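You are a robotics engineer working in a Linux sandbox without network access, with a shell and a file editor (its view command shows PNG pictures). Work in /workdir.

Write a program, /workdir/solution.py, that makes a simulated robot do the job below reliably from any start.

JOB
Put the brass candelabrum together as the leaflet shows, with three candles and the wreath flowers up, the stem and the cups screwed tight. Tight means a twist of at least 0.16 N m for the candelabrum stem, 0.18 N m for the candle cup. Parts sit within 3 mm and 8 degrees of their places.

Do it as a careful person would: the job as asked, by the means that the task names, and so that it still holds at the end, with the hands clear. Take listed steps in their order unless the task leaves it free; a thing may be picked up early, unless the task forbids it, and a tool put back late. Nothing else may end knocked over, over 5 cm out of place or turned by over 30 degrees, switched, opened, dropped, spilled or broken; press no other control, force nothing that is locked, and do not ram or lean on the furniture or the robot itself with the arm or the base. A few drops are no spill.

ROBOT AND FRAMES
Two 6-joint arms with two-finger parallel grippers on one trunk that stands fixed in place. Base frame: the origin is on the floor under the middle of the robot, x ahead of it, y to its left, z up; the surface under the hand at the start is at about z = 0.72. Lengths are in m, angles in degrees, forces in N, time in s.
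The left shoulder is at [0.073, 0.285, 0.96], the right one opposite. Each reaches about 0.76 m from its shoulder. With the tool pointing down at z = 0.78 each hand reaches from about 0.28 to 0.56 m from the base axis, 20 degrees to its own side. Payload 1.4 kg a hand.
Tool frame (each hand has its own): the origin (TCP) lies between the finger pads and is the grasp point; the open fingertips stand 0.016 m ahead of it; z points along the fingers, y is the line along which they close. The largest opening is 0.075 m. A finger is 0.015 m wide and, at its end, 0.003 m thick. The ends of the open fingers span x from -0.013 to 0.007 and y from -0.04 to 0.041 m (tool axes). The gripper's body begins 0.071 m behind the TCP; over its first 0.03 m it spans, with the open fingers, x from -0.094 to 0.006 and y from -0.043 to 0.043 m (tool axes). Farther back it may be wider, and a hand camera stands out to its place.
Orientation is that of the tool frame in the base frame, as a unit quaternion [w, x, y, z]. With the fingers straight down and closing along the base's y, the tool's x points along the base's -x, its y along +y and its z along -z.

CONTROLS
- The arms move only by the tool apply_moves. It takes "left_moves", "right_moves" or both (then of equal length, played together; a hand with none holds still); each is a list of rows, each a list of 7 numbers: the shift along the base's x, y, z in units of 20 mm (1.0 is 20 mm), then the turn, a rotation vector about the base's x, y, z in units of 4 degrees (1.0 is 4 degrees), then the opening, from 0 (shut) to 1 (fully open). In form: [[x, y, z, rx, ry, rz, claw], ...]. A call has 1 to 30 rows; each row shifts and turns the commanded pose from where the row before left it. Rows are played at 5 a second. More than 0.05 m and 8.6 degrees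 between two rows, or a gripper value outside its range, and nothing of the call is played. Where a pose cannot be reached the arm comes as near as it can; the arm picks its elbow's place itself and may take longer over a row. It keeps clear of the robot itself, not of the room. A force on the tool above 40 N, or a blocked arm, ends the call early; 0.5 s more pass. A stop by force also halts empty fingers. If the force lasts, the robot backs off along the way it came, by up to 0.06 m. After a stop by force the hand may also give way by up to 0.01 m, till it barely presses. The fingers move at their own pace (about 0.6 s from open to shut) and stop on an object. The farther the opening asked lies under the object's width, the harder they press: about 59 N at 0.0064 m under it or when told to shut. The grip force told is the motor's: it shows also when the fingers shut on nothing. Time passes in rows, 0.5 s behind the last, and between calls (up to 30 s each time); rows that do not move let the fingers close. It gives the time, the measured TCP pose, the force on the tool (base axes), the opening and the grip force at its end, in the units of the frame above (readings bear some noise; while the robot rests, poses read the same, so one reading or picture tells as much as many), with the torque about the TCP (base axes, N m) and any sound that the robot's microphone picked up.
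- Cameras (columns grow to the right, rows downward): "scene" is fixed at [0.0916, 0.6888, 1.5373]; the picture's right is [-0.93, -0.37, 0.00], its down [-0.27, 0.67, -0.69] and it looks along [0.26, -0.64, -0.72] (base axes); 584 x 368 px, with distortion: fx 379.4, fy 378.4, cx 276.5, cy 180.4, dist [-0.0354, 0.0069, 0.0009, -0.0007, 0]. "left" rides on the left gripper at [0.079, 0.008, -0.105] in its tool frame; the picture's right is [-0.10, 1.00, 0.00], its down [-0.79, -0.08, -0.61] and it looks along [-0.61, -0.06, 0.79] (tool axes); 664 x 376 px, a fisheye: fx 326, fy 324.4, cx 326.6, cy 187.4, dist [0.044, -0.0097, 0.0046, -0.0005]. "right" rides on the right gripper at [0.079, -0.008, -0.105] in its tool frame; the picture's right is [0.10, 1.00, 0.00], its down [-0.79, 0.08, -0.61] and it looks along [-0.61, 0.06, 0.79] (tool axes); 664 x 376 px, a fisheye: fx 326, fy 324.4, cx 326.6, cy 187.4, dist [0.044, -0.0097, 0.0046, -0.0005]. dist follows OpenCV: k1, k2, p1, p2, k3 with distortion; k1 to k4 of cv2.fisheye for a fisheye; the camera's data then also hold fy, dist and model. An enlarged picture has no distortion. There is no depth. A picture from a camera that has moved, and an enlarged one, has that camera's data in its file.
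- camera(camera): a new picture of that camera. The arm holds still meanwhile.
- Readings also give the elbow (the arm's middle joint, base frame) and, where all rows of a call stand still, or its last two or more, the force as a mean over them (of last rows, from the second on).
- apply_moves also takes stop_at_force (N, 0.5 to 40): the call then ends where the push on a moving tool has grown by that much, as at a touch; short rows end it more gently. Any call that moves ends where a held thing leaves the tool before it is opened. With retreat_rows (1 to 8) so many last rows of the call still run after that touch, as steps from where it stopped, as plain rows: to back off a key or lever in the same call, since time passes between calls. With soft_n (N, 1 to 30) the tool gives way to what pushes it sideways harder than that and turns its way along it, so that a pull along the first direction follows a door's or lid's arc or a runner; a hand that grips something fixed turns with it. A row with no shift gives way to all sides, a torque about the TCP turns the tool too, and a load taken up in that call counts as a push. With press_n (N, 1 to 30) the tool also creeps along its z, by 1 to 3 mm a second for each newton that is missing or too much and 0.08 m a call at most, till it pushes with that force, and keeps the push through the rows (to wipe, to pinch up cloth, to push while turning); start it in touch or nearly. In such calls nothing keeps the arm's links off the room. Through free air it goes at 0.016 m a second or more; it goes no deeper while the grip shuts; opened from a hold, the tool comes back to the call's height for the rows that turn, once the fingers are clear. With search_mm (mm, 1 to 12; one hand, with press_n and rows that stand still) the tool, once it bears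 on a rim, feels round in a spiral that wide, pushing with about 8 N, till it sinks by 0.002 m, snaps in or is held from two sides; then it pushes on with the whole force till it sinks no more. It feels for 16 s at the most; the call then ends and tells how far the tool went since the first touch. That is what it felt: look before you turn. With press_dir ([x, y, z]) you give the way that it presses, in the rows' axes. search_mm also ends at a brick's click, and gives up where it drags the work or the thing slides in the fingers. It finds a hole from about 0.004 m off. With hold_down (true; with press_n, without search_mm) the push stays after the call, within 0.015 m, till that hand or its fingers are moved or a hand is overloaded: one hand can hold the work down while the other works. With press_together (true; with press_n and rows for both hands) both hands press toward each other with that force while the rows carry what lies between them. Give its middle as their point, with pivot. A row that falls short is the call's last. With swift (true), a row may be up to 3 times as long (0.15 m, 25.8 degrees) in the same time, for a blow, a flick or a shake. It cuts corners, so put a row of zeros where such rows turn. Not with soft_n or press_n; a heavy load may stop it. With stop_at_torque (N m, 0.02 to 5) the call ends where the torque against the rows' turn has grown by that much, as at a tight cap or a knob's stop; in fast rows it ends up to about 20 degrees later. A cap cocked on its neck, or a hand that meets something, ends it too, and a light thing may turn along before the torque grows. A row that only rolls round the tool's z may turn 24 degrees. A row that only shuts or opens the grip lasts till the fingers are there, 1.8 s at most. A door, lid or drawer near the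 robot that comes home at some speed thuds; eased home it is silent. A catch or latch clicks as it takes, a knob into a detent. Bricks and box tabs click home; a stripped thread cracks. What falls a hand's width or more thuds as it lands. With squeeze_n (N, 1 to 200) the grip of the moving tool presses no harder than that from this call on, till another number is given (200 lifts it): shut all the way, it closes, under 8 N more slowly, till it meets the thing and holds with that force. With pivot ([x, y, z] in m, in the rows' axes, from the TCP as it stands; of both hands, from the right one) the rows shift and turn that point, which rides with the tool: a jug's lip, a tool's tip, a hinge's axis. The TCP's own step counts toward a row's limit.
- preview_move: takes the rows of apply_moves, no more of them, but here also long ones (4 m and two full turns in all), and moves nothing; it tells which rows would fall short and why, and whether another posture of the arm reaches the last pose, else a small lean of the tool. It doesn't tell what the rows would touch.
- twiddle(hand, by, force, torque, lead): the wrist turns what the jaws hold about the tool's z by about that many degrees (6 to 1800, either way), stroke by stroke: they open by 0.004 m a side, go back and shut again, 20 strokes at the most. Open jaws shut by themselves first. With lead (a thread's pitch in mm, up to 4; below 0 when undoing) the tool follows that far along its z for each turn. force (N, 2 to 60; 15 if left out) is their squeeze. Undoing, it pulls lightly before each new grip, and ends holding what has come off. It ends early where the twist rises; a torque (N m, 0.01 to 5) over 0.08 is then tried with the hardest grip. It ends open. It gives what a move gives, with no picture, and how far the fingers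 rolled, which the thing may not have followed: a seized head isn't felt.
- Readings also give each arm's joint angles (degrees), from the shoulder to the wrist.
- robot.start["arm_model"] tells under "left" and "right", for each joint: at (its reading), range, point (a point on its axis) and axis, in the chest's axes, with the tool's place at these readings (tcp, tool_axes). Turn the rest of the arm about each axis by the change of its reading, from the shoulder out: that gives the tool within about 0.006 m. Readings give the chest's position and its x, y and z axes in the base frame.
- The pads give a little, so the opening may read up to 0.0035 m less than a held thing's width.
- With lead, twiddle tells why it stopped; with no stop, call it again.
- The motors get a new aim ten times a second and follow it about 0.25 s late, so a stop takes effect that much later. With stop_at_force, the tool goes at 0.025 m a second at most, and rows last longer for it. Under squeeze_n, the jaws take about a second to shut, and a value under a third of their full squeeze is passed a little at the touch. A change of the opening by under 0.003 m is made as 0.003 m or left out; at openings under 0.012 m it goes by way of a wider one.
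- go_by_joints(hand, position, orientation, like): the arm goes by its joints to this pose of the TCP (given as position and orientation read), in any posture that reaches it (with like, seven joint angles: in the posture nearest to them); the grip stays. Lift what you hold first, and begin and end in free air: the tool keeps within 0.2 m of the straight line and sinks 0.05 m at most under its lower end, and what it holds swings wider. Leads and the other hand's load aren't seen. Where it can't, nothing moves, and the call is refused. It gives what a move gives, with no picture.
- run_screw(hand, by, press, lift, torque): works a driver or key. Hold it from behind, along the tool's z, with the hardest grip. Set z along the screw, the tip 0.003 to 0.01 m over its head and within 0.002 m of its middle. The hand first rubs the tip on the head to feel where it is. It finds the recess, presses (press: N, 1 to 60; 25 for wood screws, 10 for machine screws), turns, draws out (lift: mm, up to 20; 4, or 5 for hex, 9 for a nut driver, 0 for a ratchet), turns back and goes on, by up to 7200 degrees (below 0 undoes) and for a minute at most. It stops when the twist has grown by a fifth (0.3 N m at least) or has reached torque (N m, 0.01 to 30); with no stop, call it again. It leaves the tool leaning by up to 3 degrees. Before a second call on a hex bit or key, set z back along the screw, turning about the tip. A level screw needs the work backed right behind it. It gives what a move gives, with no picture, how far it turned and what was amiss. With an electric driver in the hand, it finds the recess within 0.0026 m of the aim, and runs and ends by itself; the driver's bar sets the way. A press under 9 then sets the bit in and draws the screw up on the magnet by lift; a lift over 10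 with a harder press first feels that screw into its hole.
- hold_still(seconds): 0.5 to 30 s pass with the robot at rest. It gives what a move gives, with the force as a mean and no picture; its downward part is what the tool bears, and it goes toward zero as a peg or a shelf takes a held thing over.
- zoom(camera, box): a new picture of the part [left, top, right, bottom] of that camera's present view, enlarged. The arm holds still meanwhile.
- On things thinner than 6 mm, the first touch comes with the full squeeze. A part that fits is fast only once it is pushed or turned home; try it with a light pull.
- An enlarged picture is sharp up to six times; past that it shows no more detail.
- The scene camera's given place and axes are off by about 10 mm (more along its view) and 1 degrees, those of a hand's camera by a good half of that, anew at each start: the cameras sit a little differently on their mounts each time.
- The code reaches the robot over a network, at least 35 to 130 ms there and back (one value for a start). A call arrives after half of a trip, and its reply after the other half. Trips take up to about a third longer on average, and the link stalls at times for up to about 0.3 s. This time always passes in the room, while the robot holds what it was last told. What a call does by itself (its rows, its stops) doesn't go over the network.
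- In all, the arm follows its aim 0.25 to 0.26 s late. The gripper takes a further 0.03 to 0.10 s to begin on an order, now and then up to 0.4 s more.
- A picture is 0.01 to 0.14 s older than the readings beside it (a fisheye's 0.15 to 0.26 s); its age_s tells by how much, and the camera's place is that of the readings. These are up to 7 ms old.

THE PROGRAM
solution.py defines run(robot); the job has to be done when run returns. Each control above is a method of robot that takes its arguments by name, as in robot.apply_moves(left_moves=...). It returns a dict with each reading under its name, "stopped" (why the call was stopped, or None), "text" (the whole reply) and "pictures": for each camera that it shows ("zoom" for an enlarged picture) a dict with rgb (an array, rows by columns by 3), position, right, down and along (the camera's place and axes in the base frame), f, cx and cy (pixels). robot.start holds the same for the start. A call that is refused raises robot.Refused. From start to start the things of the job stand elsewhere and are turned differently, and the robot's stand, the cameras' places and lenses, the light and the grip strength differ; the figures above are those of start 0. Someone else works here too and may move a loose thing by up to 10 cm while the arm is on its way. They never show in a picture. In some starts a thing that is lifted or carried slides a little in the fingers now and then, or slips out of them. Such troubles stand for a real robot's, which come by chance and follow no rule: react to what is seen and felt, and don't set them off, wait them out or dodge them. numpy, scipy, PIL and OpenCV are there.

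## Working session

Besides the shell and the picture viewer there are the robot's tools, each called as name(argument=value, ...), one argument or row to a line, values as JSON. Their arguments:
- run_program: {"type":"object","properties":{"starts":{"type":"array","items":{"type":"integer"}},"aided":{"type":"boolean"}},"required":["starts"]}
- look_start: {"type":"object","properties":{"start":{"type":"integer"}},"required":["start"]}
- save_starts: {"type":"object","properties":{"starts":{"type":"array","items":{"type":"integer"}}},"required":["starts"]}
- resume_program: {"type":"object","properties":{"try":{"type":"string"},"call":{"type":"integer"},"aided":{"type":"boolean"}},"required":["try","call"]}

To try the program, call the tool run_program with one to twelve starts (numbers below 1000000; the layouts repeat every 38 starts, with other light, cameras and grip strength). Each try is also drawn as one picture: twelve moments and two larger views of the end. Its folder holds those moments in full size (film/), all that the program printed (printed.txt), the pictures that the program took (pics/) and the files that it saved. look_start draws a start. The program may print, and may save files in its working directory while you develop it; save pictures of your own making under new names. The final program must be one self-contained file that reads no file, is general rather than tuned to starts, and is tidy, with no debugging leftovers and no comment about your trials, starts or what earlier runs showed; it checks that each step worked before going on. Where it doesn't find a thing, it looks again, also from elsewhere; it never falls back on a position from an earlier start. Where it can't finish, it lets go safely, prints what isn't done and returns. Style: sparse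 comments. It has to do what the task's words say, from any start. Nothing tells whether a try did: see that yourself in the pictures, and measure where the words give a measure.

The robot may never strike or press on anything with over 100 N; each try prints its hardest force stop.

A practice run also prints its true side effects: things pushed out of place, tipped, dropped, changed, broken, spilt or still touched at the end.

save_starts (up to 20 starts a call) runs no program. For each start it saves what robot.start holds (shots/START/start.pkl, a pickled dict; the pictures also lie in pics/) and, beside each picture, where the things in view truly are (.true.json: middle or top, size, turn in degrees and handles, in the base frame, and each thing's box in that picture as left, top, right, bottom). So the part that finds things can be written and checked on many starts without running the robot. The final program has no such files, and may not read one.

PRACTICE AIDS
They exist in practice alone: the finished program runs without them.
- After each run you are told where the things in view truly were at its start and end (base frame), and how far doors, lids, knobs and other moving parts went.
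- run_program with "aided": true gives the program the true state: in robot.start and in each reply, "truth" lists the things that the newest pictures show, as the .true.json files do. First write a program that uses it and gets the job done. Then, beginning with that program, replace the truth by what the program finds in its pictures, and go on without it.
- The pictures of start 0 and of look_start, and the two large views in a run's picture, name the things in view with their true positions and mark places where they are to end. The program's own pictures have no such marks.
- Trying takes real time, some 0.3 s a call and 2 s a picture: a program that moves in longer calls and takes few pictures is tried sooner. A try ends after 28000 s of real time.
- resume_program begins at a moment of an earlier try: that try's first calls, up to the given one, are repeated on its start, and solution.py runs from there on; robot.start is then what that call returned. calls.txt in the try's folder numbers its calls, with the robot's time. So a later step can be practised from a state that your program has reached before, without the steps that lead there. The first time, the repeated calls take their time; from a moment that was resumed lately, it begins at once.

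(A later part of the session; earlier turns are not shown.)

```bash
cd /workdir && cat src/f_hands.py
```

```text
# ---------------------------------------------------------------- handling

Grip = collections.namedtuple("Grip", "height width force opening release")
GRIPS = {
    "foot": Grip(0.041, 0.008, 60, 0.028, 0.02), "stem": Grip(0.036, 0.029, 60, 0.044, 0.041),
    "wreath": Grip(0.01, 0.02, 8, 0.04, 0.028), "cross": Grip(0.013, 0.026, 60, 0.046, 0.038),
    "pan": Grip(0.012, 0.0515, 22, 0.068, 0.065), "cup": Grip(0.023, 0.028, 22, 0.043, 0.039),
    "candle": Grip(0.08, 0.022, 18, 0.04, 0.034), "branch": Grip(0.0, 0.009, 60, 0.021, 0.019),
}
WREATH_WALL = 0.046
TOPPLE = 28 * DEG  # a cup that stood on its head is let go at this slope and drops on its side
RUN_IN = 0.015
YAWS = np.arange(-180, 180, 10) * DEG
Plan = collections.namedtuple("Plan", "cost arm part hold rot goal")


def grip_of(part):
    return GRIPS["branch" if part.kind == "cross" and lies(part) else part.kind]


def grasps(part, rough=False):
    """Tool poses that grip a part across its axis, or a fallen cross arm by a branch, and what speaks against each.

    Rough ones may be askew, and only serve to lay the part elsewhere.
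    """
    grip = grip_of(part)
    options = [(part, grip.height, 0.0)]
    if part.kind == "cross" and lies(part):
        options = [(Part("branch", part.p + part.rot @ [s * 0.0365, 0, -0.013], part.rot @ turn(-Y * s * 15 * DEG), part.shape), 0.0, 0.0)
                   for s in (1, -1)]
    elif part.kind == "candle" and lies(part):
        options += [(part, 0.05, 0.6), (part, 0.096, 1.0), (part, 0.016, 1.5)]
    elif part.kind == "cup" and lies(part) and rough:
        for height, yaw in itertools.product((0.015, 0.023, 0.031), np.array([-26, -14, 0, 14, 26]) * DEG):
            rot = turn(Z * yaw) @ part.rot
            options.append((Part("cup", part.at(height) - height * rot[:, 2], rot), height, 0.8 + 2 * abs(yaw)))
    elif inverted(part):
        options = [(flipped(part), grip.height if part.kind == "pan" else part.height - grip.height, 0.0)]
    slant = 2.0 if inverted(part) and part.kind == "pan" else 0.0 if lies(part) else 0.3
    found = []
    for body, height, extra in options:
        floors = [max(TABLE, body.p[2] + {"pan": -0.001, "foot": 0.0265}.get(part.kind, -1))]
        underside = body.at(height)[2] - grip.width / 2 - 0.002
        if lies(part) and underside > TABLE + 0.002:
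            floors.append(underside)
        for floor in floors:
            p, rot, against = grasps_at(body, height, floor, slant)
            found.append((p, rot, against + extra))
    return [np.concatenate(a) for a in zip(*found)]


def grasps_at(part, height, floor, slant):
    """The grasps at one height along the part's axis that keep the fingertips above a floor."""
    frame = part.rot
    if part.kind != "cross" and part.axis[2] < 0.98:
        frame = np.c_[unit(Z - part.axis * part.axis[2]), unit(np.cross(part.axis, Z)), part.axis]
    spins = np.array([0, np.pi]) if part.kind == "cross" else YAWS
    tilts = np.arange(-150, 151, 5 if lies(part) or part.kind == "cross" else 10) * DEG
    spin, tilt = (a.ravel() for a in np.meshgrid(spins, tilts))
    rot = frame @ downward(spin, tilt)
    steep = (rot[:, 2, 2] < -np.cos(61 * DEG)) & (np.abs(rot[:, 2, 1]) < np.sin(36 * DEG))
    rot, tilt = rot[steep], tilt[steep]
    p = np.tile(part.at(height), (len(rot), 1))
    if part.kind == "wreath":
        p = np.vstack([p + s * WREATH_WALL * rot[:, :, 1] for s in (1, -1)])
        rot, tilt = np.vstack([rot @ turn(X * s * 14 * DEG) for s in (1, -1)]), np.r_[tilt, tilt]
        p = p - 0.007 * rot[:, :, 2]
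    tips = hand_skin(GRIPS[part.kind].width + 0.006)
    lift = np.maximum(floor + 0.0005 - p[:, 2] - (rot[:, 2] @ tips[tips[:, 2] > 0, :3].T).min(1), 0)
    roll = np.abs(rot[:, 2, 1])
    against = 2 * roll + 4 * roll ** 2 + 30 * lift + slant * np.abs(tilt)
    against[lift > (0.011 if part.kind == "branch" else 0.009)] = np.inf
    return p - rot[:, :, 2] * (lift / -rot[:, 2, 2])[:, None], rot, against


def hold_for(part, p, rot):
    """How a tool pose holds a part; a turned part is taken to face the hand with its x."""
    hold = part.within(p, rot)
    if part.kind not in ("cross", "wreath"):
        x = unit(np.cross(Y, hold.axis))
        x = -x if x[2] > 0 else x
        hold.rot = np.c_[x, np.cross(hold.axis, x), hold.axis]
    return hold


def tool_for(hold, p, rot):
    """The tool poses that bring a held part to the given poses."""
    tool = rot @ hold.rot.T
    return p - tool @ hold.p, tool


class Hands:
    """Both arms, with what is known of the things around them."""

    def __init__(self, robot):
        self.arms = left, right = Arm(robot, "left"), Arm(robot, "right")
        left.other, right.other = right, left
        self.parts, self.fixtures, self.clutter = [], [], []
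        self.rng = np.random.default_rng(0)
        self.setbacks = 0

    def solids(self, arm, skip=(), other=None):
        parts = [solid for part in self.parts if part not in (*skip, arm.part) for solid in solids_of(part)]
        return self.fixtures + self.clutter + parts + arm_solids(arm.other, other)

    def travel(self, arm, goal, rest=1):
        if np.abs(goal - arm.q).max() < 2 * DEG:
            return
        stops = route(arm, goal, self.solids(arm), hand_skin(arm.gap, arm.hold))
        if stops is None:
            raise Trouble(f"the {arm.hand} arm finds no clear way")
        pace = 0.6 if arm.part else 1.0
        path = np.vstack([arm.sweep(b, a, pace) for a, b in zip([arm.q, *stops], stops)])
        stopped = arm.follow(path, rest=rest)
        if stopped:
            raise Trouble(f"the {arm.hand} arm was {stopped}")

    def park(self, arm):
        self.travel(arm, PARK, rest=0)

    def watch(self, arm, points, elevations, skip=(), prefer=None):
        """Brings a hand's camera to where it sees the points, if it can."""
        solids, skin = self.solids(arm), hand_skin(arm.gap, arm.hold)
        working = [solid._replace(centre=solid.centre + Z * rise) for solid in arm_solids(arm.other) for rise in (-0.04, 0.045)]
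        q, along, cost = viewpoints(arm, points.mean(0), solids + working, skin, elevations, self.rng)
        if not len(q):
            return
        p, rot = arm.chain.pose(q)
        cost = cost + 3 * (1 - in_sight(p + rot @ arm.eye, points, self.solids(arm, skip))) + 0.05 * norm(q - arm.q)
        for k in np.argsort(cost + (prefer(along) if prefer else 0))[:3]:
            if route(arm, q[k], solids, skin) is not None:
                log("  watch", arm.hand, np.round(along[k], 2), round(cost[k], 2))
                return self.travel(arm, q[k], rest=2)

    def nearer(self, part):
        return min(self.arms, key=lambda arm: norm(arm.chain.points[0] - part.p))

    def whim(self, rots):
        """A random liking for some turns of the hand, so that a grip that keeps failing gives way to another."""
        return 0.8 * max(self.setbacks - 1, 0) * (3 + (rots * turn(self.rng.normal(0, 2, 3))).sum((-1, -2)))

    def plan(self, part, p, rot, extra=0.0, rise=0.04, rough=False):
        """The cheapest way to grip a part and bring it to one of the given poses, or None."""
        plans = []
        tool_p, tool_rot, against = grasps(part, rough)
        against = against + self.whim(tool_rot)
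        for arm in self.arms:
            cost = rate_grips(arm, tool_p, tool_rot, self.solids(arm, other=PARK), hand_skin(grip_of(part).opening), against, 1000)
            holds = {}
            for k in np.argsort(cost)[:np.isfinite(cost).sum()]:
                hold = hold_for(part, tool_p[k], tool_rot[k])
                manner = *np.round(hold.axis * 30), round(hold.p[1] / 0.04), round(hold.p @ hold.axis / 0.015) * (part.kind == "candle")
                holds.setdefault(manner, (cost[k], hold, tool_rot[k]))
            if not holds:
                continue
            holds = list(holds.values())
            tools = [np.concatenate(a) for a in zip(*[tool_for(hold, p, rot) for _, hold, _ in holds])]
            before = np.concatenate([np.broadcast_to(c + extra, len(p)) for c, *_ in holds])
            cost = rate(arm, *tools, self.solids(arm, [part], PARK), hand_skin(grip_of(part).release), before, rise)
            k, j = divmod(cost.argmin(), len(p))
            if np.isfinite(cost.min()):
                plans.append(Plan(cost.min(), arm, part, *holds[k][1:], Part(part.kind, p[j], rot[j])))
        return next((plan for plan in sorted(plans, key=lambda plan: plan.cost) if self.approach(plan) is not None), None)

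    def approach(self, plan):
        """The shift from a plan's grip to where the hand sets out for it; None if no clear way leads there."""
        arm, part = plan.arm, plan.part
        p, top = part.p - plan.rot @ plan.hold.p, max(piece[:, 2].max() for piece in part.pieces())
        solids, skin = self.solids(arm, other=PARK), hand_skin(grip_of(part).opening)
        shifts = np.array([Z * np.clip(top + 0.026 - p[2], 0.04, 0.07), Z * 0.04, -0.05 * plan.rot[:, 2]])
        q, room = arm.solve(p + shifts, plan.rot)
        free = np.minimum(clearance(arm, q, solids, skin), 0.002)
        for k in np.argsort(-free, kind="stable"):
            if room[k] > DEG and free[k] > -0.005 and route(arm, q[k], solids, skin) is not None:
                return shifts[k]
        return None

    def grip_plan(self, part, more=(), skip=()):
        """The cheapest way to grip a part, wherever it is to go."""
        p, rot, against = grasps(part)
        skin = hand_skin(grip_of(part).opening)
        cost = np.array([rate_grips(arm, p, rot, [*self.solids(arm, skip, PARK), *more], skin, against + self.whim(rot)) for arm in self.arms])
        side, k = divmod(cost.argmin(), len(p))
        return Plan(cost[side, k], self.arms[side], part, hold_for(part, p[k], rot[k]), rot[k], None)

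    def refine(self, arm, part):
        """Corrects the pose of a part that is at rest; one that is hidden or may have tipped is looked at from more sides."""
        radius = SIZES[part.kind] + 0.015
        near = beside(part, self.parts)
        views = [arm.zoom(part.middle, radius)]
        score, seen = best_pose(part, views, near)
        points = ring(part.middle + Z * 0.008, Z, radius / 2, 6)
        hidden = in_sight(views[0].p[None], points, self.solids(arm, [part]))[0] < 0.7
        if (hidden or score > 0.2) and score < (0.78 + inverted(seen) if part.kind in ("wreath", "pan", "cup") else 0.4):
            for _ in range(2):
                before = unit([part.middle - v.p for v in views])
                self.watch(arm, points, (45, 70) if part.kind == "wreath" else (30, 50), [part],
                           lambda along: 2 * (np.maximum(along @ before.T, 0) ** 2).sum(1))
                views.append(arm.zoom(part.middle, radius))
            score, seen = best_pose(seen, views, near)
        keep(views, "refine")
        log("  refine", part.kind, len(views), round(score, 2), (seen.middle - part.middle) * 1e3, np.round(seen.axis, 2))
        if score < (0.4 if len(views) == 1 or part.kind == "cross" else 0.5):
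            raise Lost(f"the {part.kind} is not where it was")
        part.p, part.rot = seen.p, seen.rot

    def pick(self, plan):
        """Grips and lifts a part; returns False if it lies so differently that a new plan is needed."""
        arm, part, hold = plan.arm, plan.part, plan.hold
        part.rot = plan.rot @ hold.rot
        self.park(arm.other)
        arm.grip(grip_of(part).opening)
        p, rot = tool_for(hold, part.p, part.rot)
        shift = self.approach(plan)
        if shift is None:
            return False
        q = arm.solve(p + shift, rot)[0]
        self.travel(arm, q, rest=2)
        before = part.copy()
        self.refine(arm, part)
        if norm(part.middle - before.middle) > 0.006 or angle(part.axis, before.axis) > 10 * DEG:
            return False
        self.travel(arm, q, rest=2)
        p, rot = tool_for(hold, part.p, swing(before.axis, part.axis) @ before.rot if part.kind != "cross" else part.rot)
        aside = p + np.outer([0, -0.0015, 0.0015, -0.003, 0.003], rot[:, 1])
        free = clearance(arm, arm.solve(aside + Z * 0.005, rot)[0], self.solids(arm), hand_skin(arm.gap))
        p = aside[np.minimum(np.round(free, 4), 0.0005).argmax()]
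        if arm.line(p, rot) is None:
            return False
        arm.origin = part.copy()
        self.seize(arm, part, grip_of(part), hold, p - Z * 0.004 * (part.kind == "pan" and inverted(part)), rot)
        arm.follow(arm.solve(p + np.outer([0.008, 0.016, 0.024, 0.032, 0.04], unit(shift)), np.tile(rot, (5, 1, 1)))[0], rest=1)
        if part.kind == "candle" and not lies(part):
            self.check_hold(arm)
        return True

    def push(self, plan):
        """Pushes a part along the table with shut fingers."""
        arm, part, rot = plan.arm, plan.part, plan.rot
        touch, end = (tool_for(plan.hold, at.p, at.rot)[0] for at in (part, plan.goal))
        start = touch - unit(end - touch) * RUN_IN
        self.park(arm.other)
        arm.grip(0, 20)
        self.travel(arm, arm.solve(start + Z * 0.02, rot)[0])
        if arm.move(start, rot, step=0.008, rest=1) or arm.p[2] > start[2] + 0.007:
            raise Lost(f"the hand met something beside the {part.kind}")
        part.p = plan.goal.p
        arm.move(end, rot, step=0.004, rest=1, free=False, stop_at_force=25)
        arm.move(start + Z * 0.003, rot, step=0.008, free=False)
        self.withdraw(arm)

    def check_hold(self, arm):
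        """Notes it if the held candle has slid down between the fingers."""
        candle = arm.part
        views = [arm.zoom(candle.at(0.03), 0.07)]
        keep(views, "hold")
        trials = [Part(candle.kind, candle.at(-slide), candle.rot) for slide in np.arange(0, 0.031, 0.006)]
        scores = np.array([fit([trial], views, [spread_of(0.0015, 0.003, 0.03, 1e-3)], loose=leeway([1e-5])).shares[0] for trial in trials])
        log("  hold", np.round(scores, 2), [round((candle.p - k.p)[2] * 1e3) for k in trials])
        if scores.max() > max(scores[0] + 0.06, 0.6):
            candle.p = candle.at((trials[scores.argmax()].p - candle.p) @ candle.axis)
            arm.hold = candle.within(*arm.pose)

    def seize(self, arm, part, grip, hold, p, rot):
        """Moves the open hand to a pose, shuts it on a part and notes how that is held."""
        way = unit(p - arm.p)
        for limit in (0.009, 0.006, 0.005, 0.005):
            if arm.move(p, rot, step=0.012, rest=1) or (p - arm.p) @ way > limit + 0.003 * inverted(part):
                raise Lost(f"the hand met something on its way to the {part.kind}")
            log("pick", part.kind, arm.hand, (arm.p - p) * 1e3, "tilt", np.round(angle(hold.axis, -Z) / DEG), hold.p)
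            if norm(arm.p - p) < 0.0025:
                break
        arm.grip(0, grip.force)
        arm.wait(3)
        log("  gap", arm.gap)
        if not -0.004 < arm.gap - grip.width < {"wreath": 0.011, "cup": 0.004 + 0.025 * abs(hold.axis[1])}.get(part.kind, 0.004):
            raise Lost(f"the fingers missed the {part.kind}")
        seen = part.within(*arm.pose)
        spin = swing(seen.axis, seen.axis * [1, 0, 1] + Y * (seen if part.kind == "wreath" else hold).axis[1])
        centre = seen.at(grip.height) * [1, 0, 1] + Y * hold.at(grip.height)[1]
        arm.part, arm.clamp, arm.hold = part, grip, Part(part.kind, centre - spin @ seen.axis * grip.height, spin @ seen.rot)

    def meeting(self, giver, taker, n=50000):
        """A hold for the taker, a posture for the giver that offers it, and the one that the taker sets out from."""
        part, model = giver.part, Part(giver.part.kind, Z)
        p, rot, against = grasps(model)
        k = self.rng.choice(np.flatnonzero(np.isfinite(against) & (rot[:, 2, 2] < -0.9)), n)
        at = self.rng.uniform([0.26, -0.2, 0.92], [0.46, 0.2, 1.12], (n, 3))
        turned = swing(Z, self.rng.normal(Y * taker.side, 0.5, (n, 3))) @ turn(Z * self.rng.uniform(-np.pi, np.pi, (n, 1)))
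        tool_p, tool_rot = at + np.einsum("nij,nj->ni", turned, p[k] - model.p), turned @ rot[k]
        give, give_room = giver.solve(*tool_for(giver.hold, at, turned))
        take, take_room = taker.solve(np.array([tool_p, tool_p - 0.05 * tool_rot[:, :, 2]]), tool_rot)
        usable = np.flatnonzero(np.minimum(give_room, take_room.min(0)) > 6 * DEG)
        cost = strain(give, give_room) + strain(take, take_room).max(0) + 3 * against[k]
        choices = []
        for j in usable[np.argsort(cost[usable])][:600]:
            free = clearance(taker, take[:, j], self.solids(taker, [part], give[j]), hand_skin(GRIPS[part.kind].opening))
            if free[0] > -0.008 and free[1] > 0.008 and clearance(giver, give[j], self.solids(giver), hand_skin(giver.gap, giver.hold)) > 0.02:
                choices.append((cost[j] - 200 * min(free[0], 0.002), j))
        log("  meeting", len(usable), len(choices), min(choices, default=0))
        if not choices:
            raise Trouble(f"the {part.kind} can't be passed from hand to hand")
        j = min(choices)[1]
        return model.within(p[k[j]], rot[k[j]]), give[j], take[1, j]

    def hand_over(self, giver):
        """Passes the held part to the other hand, which takes it from its upper side; returns that arm."""
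        part, taker = giver.part, giver.other
        hold, give, take = self.meeting(giver, taker)
        self.travel(giver, give, rest=2)
        taker.grip(GRIPS[part.kind].opening)
        self.travel(taker, take, rest=2)
        views = [arm.zoom(part.middle, SIZES[part.kind] + 0.015) for arm in (taker, giver)]
        keep(views, "over")
        if seek([part], views, [spread_of(0.003, 0.003, 0.08, 0.08)], loose=leeway([1e-5, 0.002])).shares[0] < 0.35:
            raise Lost(f"the {part.kind} is not to be seen in the hand")
        log("  over", (part.within(*giver.pose).p - giver.hold.p) * 1e3, part.within(*giver.pose).axis)
        self.seize(taker, part, GRIPS[part.kind], hold, *tool_for(hold, part.p, part.rot))
        taker.origin = giver.origin
        self.let_go(giver)
        taker.wait()
        return taker

    def bring(self, arm, goal, rise):
        """Carries the held part to above its goal."""
        q, room = arm.solve(*tool_for(arm.hold, goal.p + Z * rise, goal.rot))
        if room < -DEG:
            raise Trouble(f"the {arm.hand} arm can't bring the {goal.kind} to its place")
        self.travel(arm, q)

    def let_go(self, arm):
        arm.part = arm.hold = None
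        arm.follow(arm.q, free=False)
        arm.grip(max(arm.clamp.release, arm.gap + 0.008))
        self.withdraw(arm)

    def withdraw(self, arm):
        """Takes the hand up and away from what is near its fingers."""
        p, rot = arm.pose
        ways = []
        for way, far in itertools.product((Z, unit(Z - rot[:, 2]), -rot[:, 2]), (0.045, 0.025)):
            path = arm.line(p + way * far, rot, 0.012)
            if path is not None:
                free = np.minimum(clearance(arm, path, self.solids(arm), hand_skin(arm.gap, arm.hold)), 0.012)
                ways.append((-free.mean() - 0.1 * far, len(ways), path))
        if ways:
            arm.follow(min(ways)[2], rest=1)

    def set_down(self, arm, goal):
        part = arm.part
        self.bring(arm, goal, 0.035)
        arm.move(*tool_for(arm.hold, goal.p + Z * 0.006, goal.rot), step=0.01)
        arm.move(*tool_for(arm.hold, goal.p - Z * 0.002, goal.rot), step=0.004, rest=1, free=False)
        rest = Part(part.kind, [*part.p[:2], goal.p[2]], swing(part.axis, goal.axis) @ part.rot)
        self.let_go(arm)
        part.p, part.rot = rest.p, rest.rot
        if part.kind == "cup" and abs(goal.axis[2] + np.sin(TOPPLE)) < 0.01:
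            part.p[2], part.rot = TABLE + POSES["cup", True][0], part.rot @ turn(Y * TOPPLE)
```

```bash
cd /workdir && cat src/e_find.py; cat dev/t70.py dev/t71.py dev/t69.py dev/t68.py
```

```text
# ---------------------------------------------------------------- finding the things

CELL = 0.002
GRID = np.stack(np.meshgrid(np.arange(0.11, 0.76, CELL), np.arange(-0.62, 0.7, CELL), TABLE, indexing="ij"), -1)[:, :, 0]
GOLD, GREEN, WOOD, CLOTH = range(4)
COUNTS = {"foot": 1, "wreath": 1, "cross": 1, "stem": 1, "candle": 3, "pan": 3, "cup": 3}
SIZES = {"foot": 0.062, "stem": 0.055, "wreath": 0.06, "cross": 0.1, "pan": 0.028, "cup": 0.024, "candle": 0.06}
# Per kind and whether it lies: the height it rests at, the slices (mm) that show it, the step of the turns tried.
POSES = {
    ("foot", False): (0.0, (5,), 360), ("wreath", False): (0.0, (14,), 360), ("cross", False): (0.062, (26, 52, 72), 4),
    ("stem", True): (0.0145, (14,), 8), ("stem", False): (0.0, (14, 52, 72), 360), ("pan", False): (0.0, (8,), 360),
    ("candle", True): (0.011, (14,), 8), ("candle", False): (0.006, (52, 95), 360),
    ("cup", True): (0.0145, (14,), 15), ("cup", False): (0.0, (14, 26), 360), ("cross", True): (0.013, (8, 14), 6),
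}
DEPTH = 0.385  # of this side of the table
Table = collections.namedtuple("Table", "p rot")
PROPPED = spread_of(0.005, 0.005, 0.2, 0.2)


def lying(yaw, kind=None):
    rot = turn(Z * yaw) @ np.array([Z, -Y, X])
    return rot @ turn(Y * 13 * DEG) @ turn(Z * 90 * DEG) if kind == "cross" else rot


def lies(part):
    return bool(abs(part.axis[2]) < 0.5)


def inverted(part):
    return bool(part.axis[2] <= -0.5)


def sunk(part):
    """What speaks against a pose that reaches into the table."""
    return 50 * max(TABLE - 0.002 - np.vstack(part.pieces())[:, 2].min(), 0)


def flipped(part):
    """The part turned end for end."""
    return Part(part.kind, part.at(part.height), part.rot * [1, -1, -1])


def at_rest(part, shift=0.005, rise=3e-4):
    return spread_of(shift, rise, 0.003, 0.2 if part.kind == "cross" or part.axis[2] < 0.98 else 1e-3)


def footprint(pieces, corner=GRID[0, 0], size=GRID.shape[:2]):
    mask = np.zeros(size, np.uint8)
    for piece in pieces:
        paint(mask, (piece - corner)[:, 1::-1] / CELL)
    return mask > 0


def patches(mask, least):
    labels, count = ndimage.label(mask)
    return [cells for cells in (GRID[labels == k] for k in range(1, count + 1)) if len(cells) >= least]


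def box_around(cells, height):
    centre, size, yaw = cv2.minAreaRect(np.float32(cells[:, :2]))
    return box([*centre, TABLE + height / 2], np.r_[np.add(size, CELL), height] / 2, turn(Z * yaw * DEG))


def beside(part, others):
    """The parts that may spoil a part's outline; on top of the wreath it stands out against the leaves."""
    near = [other for other in others if other is not part and norm(other.middle - part.middle) < 0.18]
    return [other for other in near if other.kind != "wreath" or part.middle[2] < other.middle[2] + 0.008]


def best_pose(part, views, others):
    """How well close-ups show a part at rest, and its pose; it takes several to tell a lean or an overturn."""
    if part.kind == "wreath":
        wreath = flipped(part) if inverted(part) else part.copy()
        if fit_flowers(wreath, views, at_rest(wreath)) >= 3:
            return 1.0, wreath
        points = ring(wreath.at(0.014), wreath.axis, 0.044, 60)
        seen = np.array([v.inside(v.project(points)) & ~blocked(v.p, points, v.hands, 0.003) for v in views])
        green = np.array([leafy(sample(balanced(v), v.project(points))) for v in views])
        return 0.75 * (green & seen).sum() / max(seen.sum(), 1), flipped(wreath)
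    trials, spread = ([part.copy()], at_rest(part, 0.004, 0.001)) if len(views) == 1 else ([part.copy(), flipped(part)], PROPPED)
    loose = leeway([3e-4, 1e-3, 1e-3][:len(views)])
    scores = [seek([trial], views, [spread], others, loose).shares[0] - sunk(trial) for trial in trials]
    log("   poses", np.round(scores, 2), [(np.round(k.axis, 2), round(k.middle[2], 4)) for k in trials])
    return max(scores), trials[np.argmax(scores)]


class Scan:
    """Level slices above the table: in each cell the share of the views that show gold, green, wood or cloth."""

    def __init__(self, views, hidden, screens=(), doubt=5e-4):
        self.views, self.doubt, self.layers, self.slices = views, doubt, [], {}
        for v in views:
            image = balanced(v)
            red, green, blue = np.moveaxis(image, -1, 0)
            white, yellow, leaf = np.percentile(blue[::4, ::4], 80), yellowness(image), leafy(image)
            wood = (red > 1.13 * green) & (green < 0.6 * white) & ((yellow < 0.25) | (red > 1.6 * green))
            covered = hidden[v.hand].astype(np.uint8)
            for piece in screens:
                if ((piece - v.p) @ v.rot[:, 2]).min() > 0.03:
                    paint(covered, v.project(piece))
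            seen = cv2.dilate(covered, np.ones((7, 7), np.uint8)) == 0
            seen[[0, -1]] = seen[:, [0, -1]] = False
            colours = np.stack([(yellow > 0.25) & ~leaf, leaf, wood, (np.abs(yellow) < 0.07) & (blue > 0.5 * white)], -1)
            self.layers.append(((colours & seen[..., None]).astype(np.uint8) * 255, seen.astype(np.uint8) * 255))
        self.wood = patches(ndimage.binary_opening(self.slice(8)[..., WOOD] > 0.55, iterations=3), 150)

    def slice(self, mm):
        if mm not in self.slices:
            total, count = np.zeros(GRID.shape[:2] + (4,), np.float32), np.zeros(GRID.shape[:2], np.float32)
            for v, (colours, seen) in zip(self.views, self.layers):
                points = GRID + Z * mm * MM
                far = norm(points - v.p)
                near = (far < 0.6) & (v.p[2] - points[..., 2] > 0.35 * far)
                pixels = v.project(points[near])
                total[near] += sample(colours, pixels)
                count[near] += sample(seen, pixels)
            self.slices[mm] = total / np.maximum(count, 500)[..., None]
        return self.slices[mm]

    def guesses(self, kind, flat, lift=0):
        """The places where the slices look most like a part at rest so many mm above the table, each with its likeness."""
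        height, levels, step = POSES[kind, flat]
        n = int(SIZES[kind] / CELL) + 8
        yaws = np.arange(0, 360 if flat and kind in ("stem", "cross") else 180, step) * DEG
        models = [Part(kind, Z * height, lying(yaw, kind) if flat else turn(Z * yaw)) for yaw in yaws]
        likeness = np.zeros((len(yaws),) + GRID.shape[:2], np.float32)
        for model, score in zip(models, likeness):
            model.p[:2] -= model.middle[:2]
            for mm in levels:
                cut = [piece for piece in model.pieces() if piece[:, 2].min() <= mm * MM <= piece[:, 2].max()]
                inside = footprint(cut, -np.full(3, n * CELL), (2 * n + 1,) * 2)
                away = ndimage.distance_transform_edt(~inside)
                band = (away > 1.5) & (away < 4.5)
                image = np.ascontiguousarray(self.slice(mm + lift)[..., GREEN if kind == "wreath" else GOLD])
                score += cv2.filter2D(image, -1, np.float32(inside / inside.sum() - band / band.sum())) / len(levels)
        best = likeness.max(0)
        for i, j in np.argwhere((best == ndimage.maximum_filter(best, 15)) & (best > (0.17 if kind == "cross" and not flat else 0.25))):
            model = models[likeness[:, i, j].argmax()]
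            yield float(best[i, j]), Part(kind, GRID[i, j] + model.p + Z * lift * MM, model.rot)

    def nearest(self, part):
        def cost(v):
            hidden = not v.inside(v.project(part.middle), 15) or blocked(v.p, part.middle[None], v.hands, 0.002)[0]
            return norm(v.p - part.middle) + 0.15 * (1 - unit(v.p - part.middle)[2]) + hidden

        return sorted(self.views, key=cost)[:6]

    def propped(self, part):
        """Whether a part may be leaning on a wooden holder."""
        near = any(norm((cells - part.middle)[:, :2]).min() < SIZES[part.kind] + 0.008 for cells in self.wood)
        return near and (part.kind in ("pan", "cross") or lies(part))

    def check(self, guess, others):
        """The pose near a guess that fits the views best, and how well it does."""
        views = self.nearest(guess)
        if guess.kind == "wreath":
            return (0.8 if fit_flowers(guess, views, at_rest(guess)) >= 3 else 0.4), guess
        others = beside(guess, others)
        starts = [guess, flipped(guess)] if guess.kind in ("pan", "cup") or guess.kind == "candle" and lies(guess) else [guess]
        trials = [(part, at_rest(part), 0.05 * inverted(part)) for part in starts]
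        if self.propped(guess):
            if guess.kind == "cross":
                starts = [Part("cross", guess.p + Z * 0.006, guess.rot @ turn(X * lean)) for lean in (-0.2, 0.2)]
                trials = [] if lies(guess) else trials
            trials += [(Part(part.kind, part.p + Z * 0.004, part.rot), PROPPED, 0.06) for part in starts]
        loose = leeway([self.doubt] * len(views))
        scores = [fit([part], views, [spread], others, 0.005, 7, loose).shares[0] - handicap - sunk(part) for part, spread, handicap in trials]
        log("   check", guess.kind, np.round(scores, 2), trials[np.argmax(scores)][0].middle)
        return max(scores), trials[np.argmax(scores)][0]

    def parts(self, wanted, known=(), posts=()):
        """Up to so many loose parts of each kind; a wooden post, which is yellow too, is none."""
        found = []
        guesses = [pair for kind, flat in POSES if wanted[kind] for pair in self.guesses(kind, flat)]
        for likeness, guess in sorted(guesses, key=lambda pair: -pair[0] - 3 * SIZES[pair[1].kind]):
            solids = [solid for part in (*found, *known) for solid in solids_of(part)] + [*posts] * (guess.kind != "cross")
            if sum(part.kind == guess.kind for part in found) < wanted[guess.kind] and distance(guess.middle, solids) > 0.004:
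                score, part = self.check(guess, [*found, *known])
                log("  guess", guess.kind, round(likeness, 2), round(score, 2))
                if score > 0.35 and (likeness + score > 1.05 or part.kind == "cross"):
                    found.append(part)
        return found

    def heaped(self, kind, others, fixtures):
        """A part that has come to rest on top of something else, or None."""
        solids = [solid for part in others if part.kind != "wreath" for solid in solids_of(part)] + fixtures
        guesses = [pair for known, flat in POSES if known == kind for lift in (6, 15, 26) for pair in self.guesses(kind, flat, lift)
                   if distance(pair[1].middle, solids) > 0.002]
        best = 0.55, None
        for likeness, guess in sorted(guesses, key=lambda pair: -pair[0])[:8]:
            if likeness < 0.35 or best[0] > 0.75:
                break
            views = self.nearest(guess)
            for part in (guess, flipped(guess)):
                score = seek([part], views, [PROPPED], beside(part, others), tries=3).shares[0] - sunk(part)
                log("   heaped", kind, round(likeness, 2), round(score, 2), part.middle, np.round(part.axis, 2))
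                if score > best[0] and distance(part.middle, solids) > 0.004:
                    best = score, part
        return best[1]

    def table(self):
        """The table's axes and its near right corner, from the edges of the cloth."""
        rises = [ndimage.gaussian_filter(self.slice(0)[..., CLOTH], 1.5, order) for order in ((1, 0), (0, 1))]
        rises = rises[0] * (GRID[..., 0] < 0.4), rises[1] * (GRID[..., 1] < -0.2)
        choices = []
        for rot in turn(np.outer(np.arange(-8, 8, 0.2) * DEG, Z)):
            cells = np.round((GRID @ rot + 1) / CELL).astype(int)
            votes = [ndimage.gaussian_filter1d(np.bincount(cells[..., k].ravel(), rise.ravel()), 1) for k, rise in enumerate(rises)]
            choices.append((sum(map(max, votes)), Table(rot @ [*(vote.argmax() * CELL - 1 for vote in votes), TABLE], rot)))
        return max(choices, key=lambda choice: choice[0])[1]

    def holders(self, parts):
        """Solids for the wooden things; their heights follow from what they hold."""
        crosses = [part for part in parts if part.kind == "cross" and not lies(part)]
        solids = [drum(cross.at(-0.06), cross.at(0.016), 0.012) for cross in crosses]
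        for cells in self.wood:
            slab = box_around(cells, 0.2)
            if any(part.kind == "candle" and distance(part.p + Z * 0.02, [slab]) < -0.008 for part in parts):
                solids.append(box_around(cells, 0.026))
            elif any(norm((cells - cross.p)[:, :2]).max() < 0.1 for cross in crosses):
                solids.append(box_around(cells, 0.012))
            else:
                solids.append(box_around(cells, 0.008 if slab.centre[1] < 0.25 else 0.13))
        return solids

    def clutter(self, parts):
        """Solids for the yellow things that are none of the parts."""
        pieces = [piece for part in parts for piece in part.pieces()]
        known = ndimage.binary_dilation(footprint(pieces), iterations=3)
        known |= ndimage.binary_dilation(footprint([piece for piece in pieces if piece[:, 2].max() > TABLE + 0.04]), iterations=6)
        solids, standing = [], ~known
        for mm, top in ((14, 0.024), (26, 0.045), (52, 0.07), (72, 0.095), (95, 0.14)):
            standing = standing & (self.slice(mm)[..., GOLD] > 0.75)
            solids += [box_around(cells, top) for cells in patches(standing, 12 if mm < 20 else 40)]
            standing = ndimage.binary_dilation(standing, iterations=3) & ~known
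        return solids


def leaflet(points):
    """A solid for the leaflet, which leans back and bears most of the points found above the table."""
    points = points[(points[:, 2] > TABLE + 0.025) & (norm(points - [0.65, 0.25, 0.85]) < 0.4)]
    rots = turn(np.outer(np.arange(-30, 30, 0.5) * DEG, Z)) @ turn(Y * 30 * DEG)
    depths = points @ rots[:, :, 0].T
    on = np.abs(depths - np.median(depths, 0)) < 0.004
    k = on.sum(0).argmax()
    own = points[on[:, k]] @ rots[k]
    centre = rots[k] @ (own.min(0) + own.max(0)) / 2
    half = max(np.ptp(own[:, 1]) / 2 + 0.03, 0.42 - np.ptp(own[:, 1]) / 2)
    return box(centre + rots[k][:, 2] * (0.85 - centre[2]) / rots[k][2, 2], (0.007, half, 0.165), rots[k])


def surroundings(table):
    """Solids for the neighbours' easels across the table, and for what stands on both sides."""
    solids = [box((0.523, 0.235, 0.1325), (0.014, 0.225, 0.165), turn(-Y * 30 * DEG))]
    solids += [box((0.507, y, 0.083), (0.074, 0.01, 0.12), turn(Y * 16.5 * DEG)) for y in (0.109, 0.361)]
    solids += [box((0.78, 0.5, 0.13), (0.2, 1, 0.14)), box((0.61, 1.4, 0.13), (0.2, 0.5, 0.14)),
               box((0.25, 1.3, 0.06), (0.25, 0.3, 0.07)), box((0.3, -0.33, 0.02), (0.4, 0.3, 0.035)),
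               box((0.5, -0.41, 0.1), (0.25, 0.3, 0.11))]
    return [box(table.p + table.rot @ solid.centre, solid.half, table.rot @ solid.rot) for solid in solids]


def recalibrate(arms, views, parts, effect, covariance):
    """Improves the calibration by the outlines of parts that rest at known heights."""
    covariance = 9 * covariance
    doubt = effect @ covariance @ effect.T + leeway([4e-4] * len(views))
    fit(parts, views, [at_rest(part, 0.01) for part in parts], rounds=7, loose=doubt)
    moved = np.concatenate([np.r_[v.fitted[0] - v.p, turn_of(v.fitted[1] @ v.rot.T)] for v in views])
    correct(arms, views, covariance @ effect.T @ np.linalg.solve(doubt, moved))
# rows that fell short; also collects all postures
import sys,re;A=sys.argv[1:];sys.argv=['']
exec(open('dev/top.py').read())
Q=[]
for r in sorted(d[5:] for a in A for d in glob.glob(f'runs/{a}*')):
    ns=[]
    with open(f'runs/{r}/states.pkl','rb') as f:
        while True:
            try: m,b=pickle.load(f)
            except EOFError: break
            b=unz(b)
            if b'out of reach' in b: ns.append(m)
            Q+=[(k[1]==b'left',*eval(k[2])) for k in re.finditer(rb'(left|right)_joint angles: (\[.*?\])',b)]
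    seen=set()
    for n,j in states(r,ns[:40]).items():
        for arm in j.arms:
            t=arm.reply['text']
            if 'out of reach' in t and arm.reply['time'] not in seen:
                seen.add(arm.reply['time']);print(r,n,arm.hand,np.round(arm.p*1e3),np.round(arm.motor/DEG),re.search(r'can: (.*)',t)[1][:110])
np.save('/tmp/Q.npy',np.unique(np.array(Q),axis=0))
import sys,re;sys.argv=['']
exec(open('dev/top.py').read())
j=states('071_start57',[600])[600]
Q=np.load('/tmp/Q.npy');E=[]
for l in open('/tmp/ev.txt'):
    if 'row 1 ' in l: continue
    E.append([' left' in l,*map(float,re.findall(r'\[(.*?)\]',l)[1].split())])
E=np.array(E);Q=np.delete(Q,3,1)
def feats(A):
    out=[]
    for row in A:
        arm=j.arms[1-int(row[0])];q=row[1:]*DEG;p,rot=arm.chain.pose(q);J,_=links(arm,q)
        skin=hand_skin(.05);pts=p+skin[:,:3]@rot.T;sh=arm.chain.frames(q)[2]
        def seg(P,a,b): t=np.clip((P-a)@(b-a)/norm(b-a)**2,0,1);return norm(P-a-t[...,None]*(b-a))
        d1=seg(pts,sh[0]-Z*.07,sh[0]+Z*.0);d2=seg(pts,J[0],J[1]);d3=seg(pts,J[2],J[3]);d4=seg(J[4:],J[0],J[1]).min()
        out.append([d1.min(),d2.min(),d3.min(),d4,*skin[d1.argmin(),:3],*skin[d2.argmin(),:3]])
    return np.array(out)*1e3
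F=feats(E);G=feats(Q[Q[:,3]>110])
for e,f in list(zip(E,F))[::2]: print(np.int32(e),np.int32(f))
print(np.percentile(F[:,:4],[0,10,50,90,100],axis=0).round());print(len(G),np.percentile(G[:,:4],[0,1,2,3,5,10,20,50],axis=0).round())
# false positives of heaped()
import sys,time,re;A=sys.argv[1:];sys.argv=['']
exec(open('dev/top.py').read())
S=[]
def log(*w):
    if 'heaped' in str(w[0]): S.append((w[3],w[2],np.round(w[4],2).tolist(),distance(w[4],j.fixtures+[q for k in j.parts if k.kind!="wreath" for q in solids_of(k)])>.004))
for r in A:
    L=open(f'runs/{r}/log.txt').read();n=int(re.findall(r'\[(\d+)\] scene',L)[-1]);j=states(r,[n])[n]
    for arm in j.arms: arm.motor=PARK.copy()
    V=[v for v in views(r) if n-80<v.call<=n and v.tag in('again','survey')][-28:];t=time.time()
    s=Scan(V,j.hidden,[piece for part in j.mounted.values() if part.kind != "wreath" for piece in part.pieces()]);out=[]
    for kind in("cross", "stem", *THREEFOLD):
        S.clear();p=s.heaped(kind,j.parts,j.fixtures);out.append((kind,p and np.round(p.middle,3).tolist(),max([(k[1],k[0],k[2]) for k in S if k[3]],default=0)))
    print(r,n,len(j.parts),round(time.time()-t),str(out).replace('np.float64','').replace("'",''),flush=True)
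# offline take_in + fetch plan: RUN_startS:n (n = call at which the look ended)
import sys,time;A=sys.argv[1:];sys.argv=['']
exec(open('dev/top.py').read())
_l=log
def log(*w):
    if not any(k in str(w[0]) for k in('guess','check','scene')): _l(*w)
class Stop(Exception): pass
ims=[]
for a in A:
    r,n=a.split(':');n=int(n);j=states(r,[n-1])[n-1];j.setbacks=0
    for arm in j.arms: arm.motor=PARK.copy()
    V=[v for v in views(r) if n-75<v.call<=n and v.tag=='again'];t=time.time()
    j.park=j.watch=j.refine=lambda *a:None
    j.take_in(Scan(V,j.hidden,[piece for part in j.mounted.values() if part.kind != "wreath" for piece in part.pieces()]));print(a,len(V),len(j.parts),round(time.time()-t),'s')
    def pick(plan): print('   hold',plan.hold.p,plan.hold.axis,'tool z',plan.rot[:,2]);raise Stop
    j.pick=j.push=pick
    try: j.fetch(*j.step)
    except (Stop,Trouble) as e: print(e)
```

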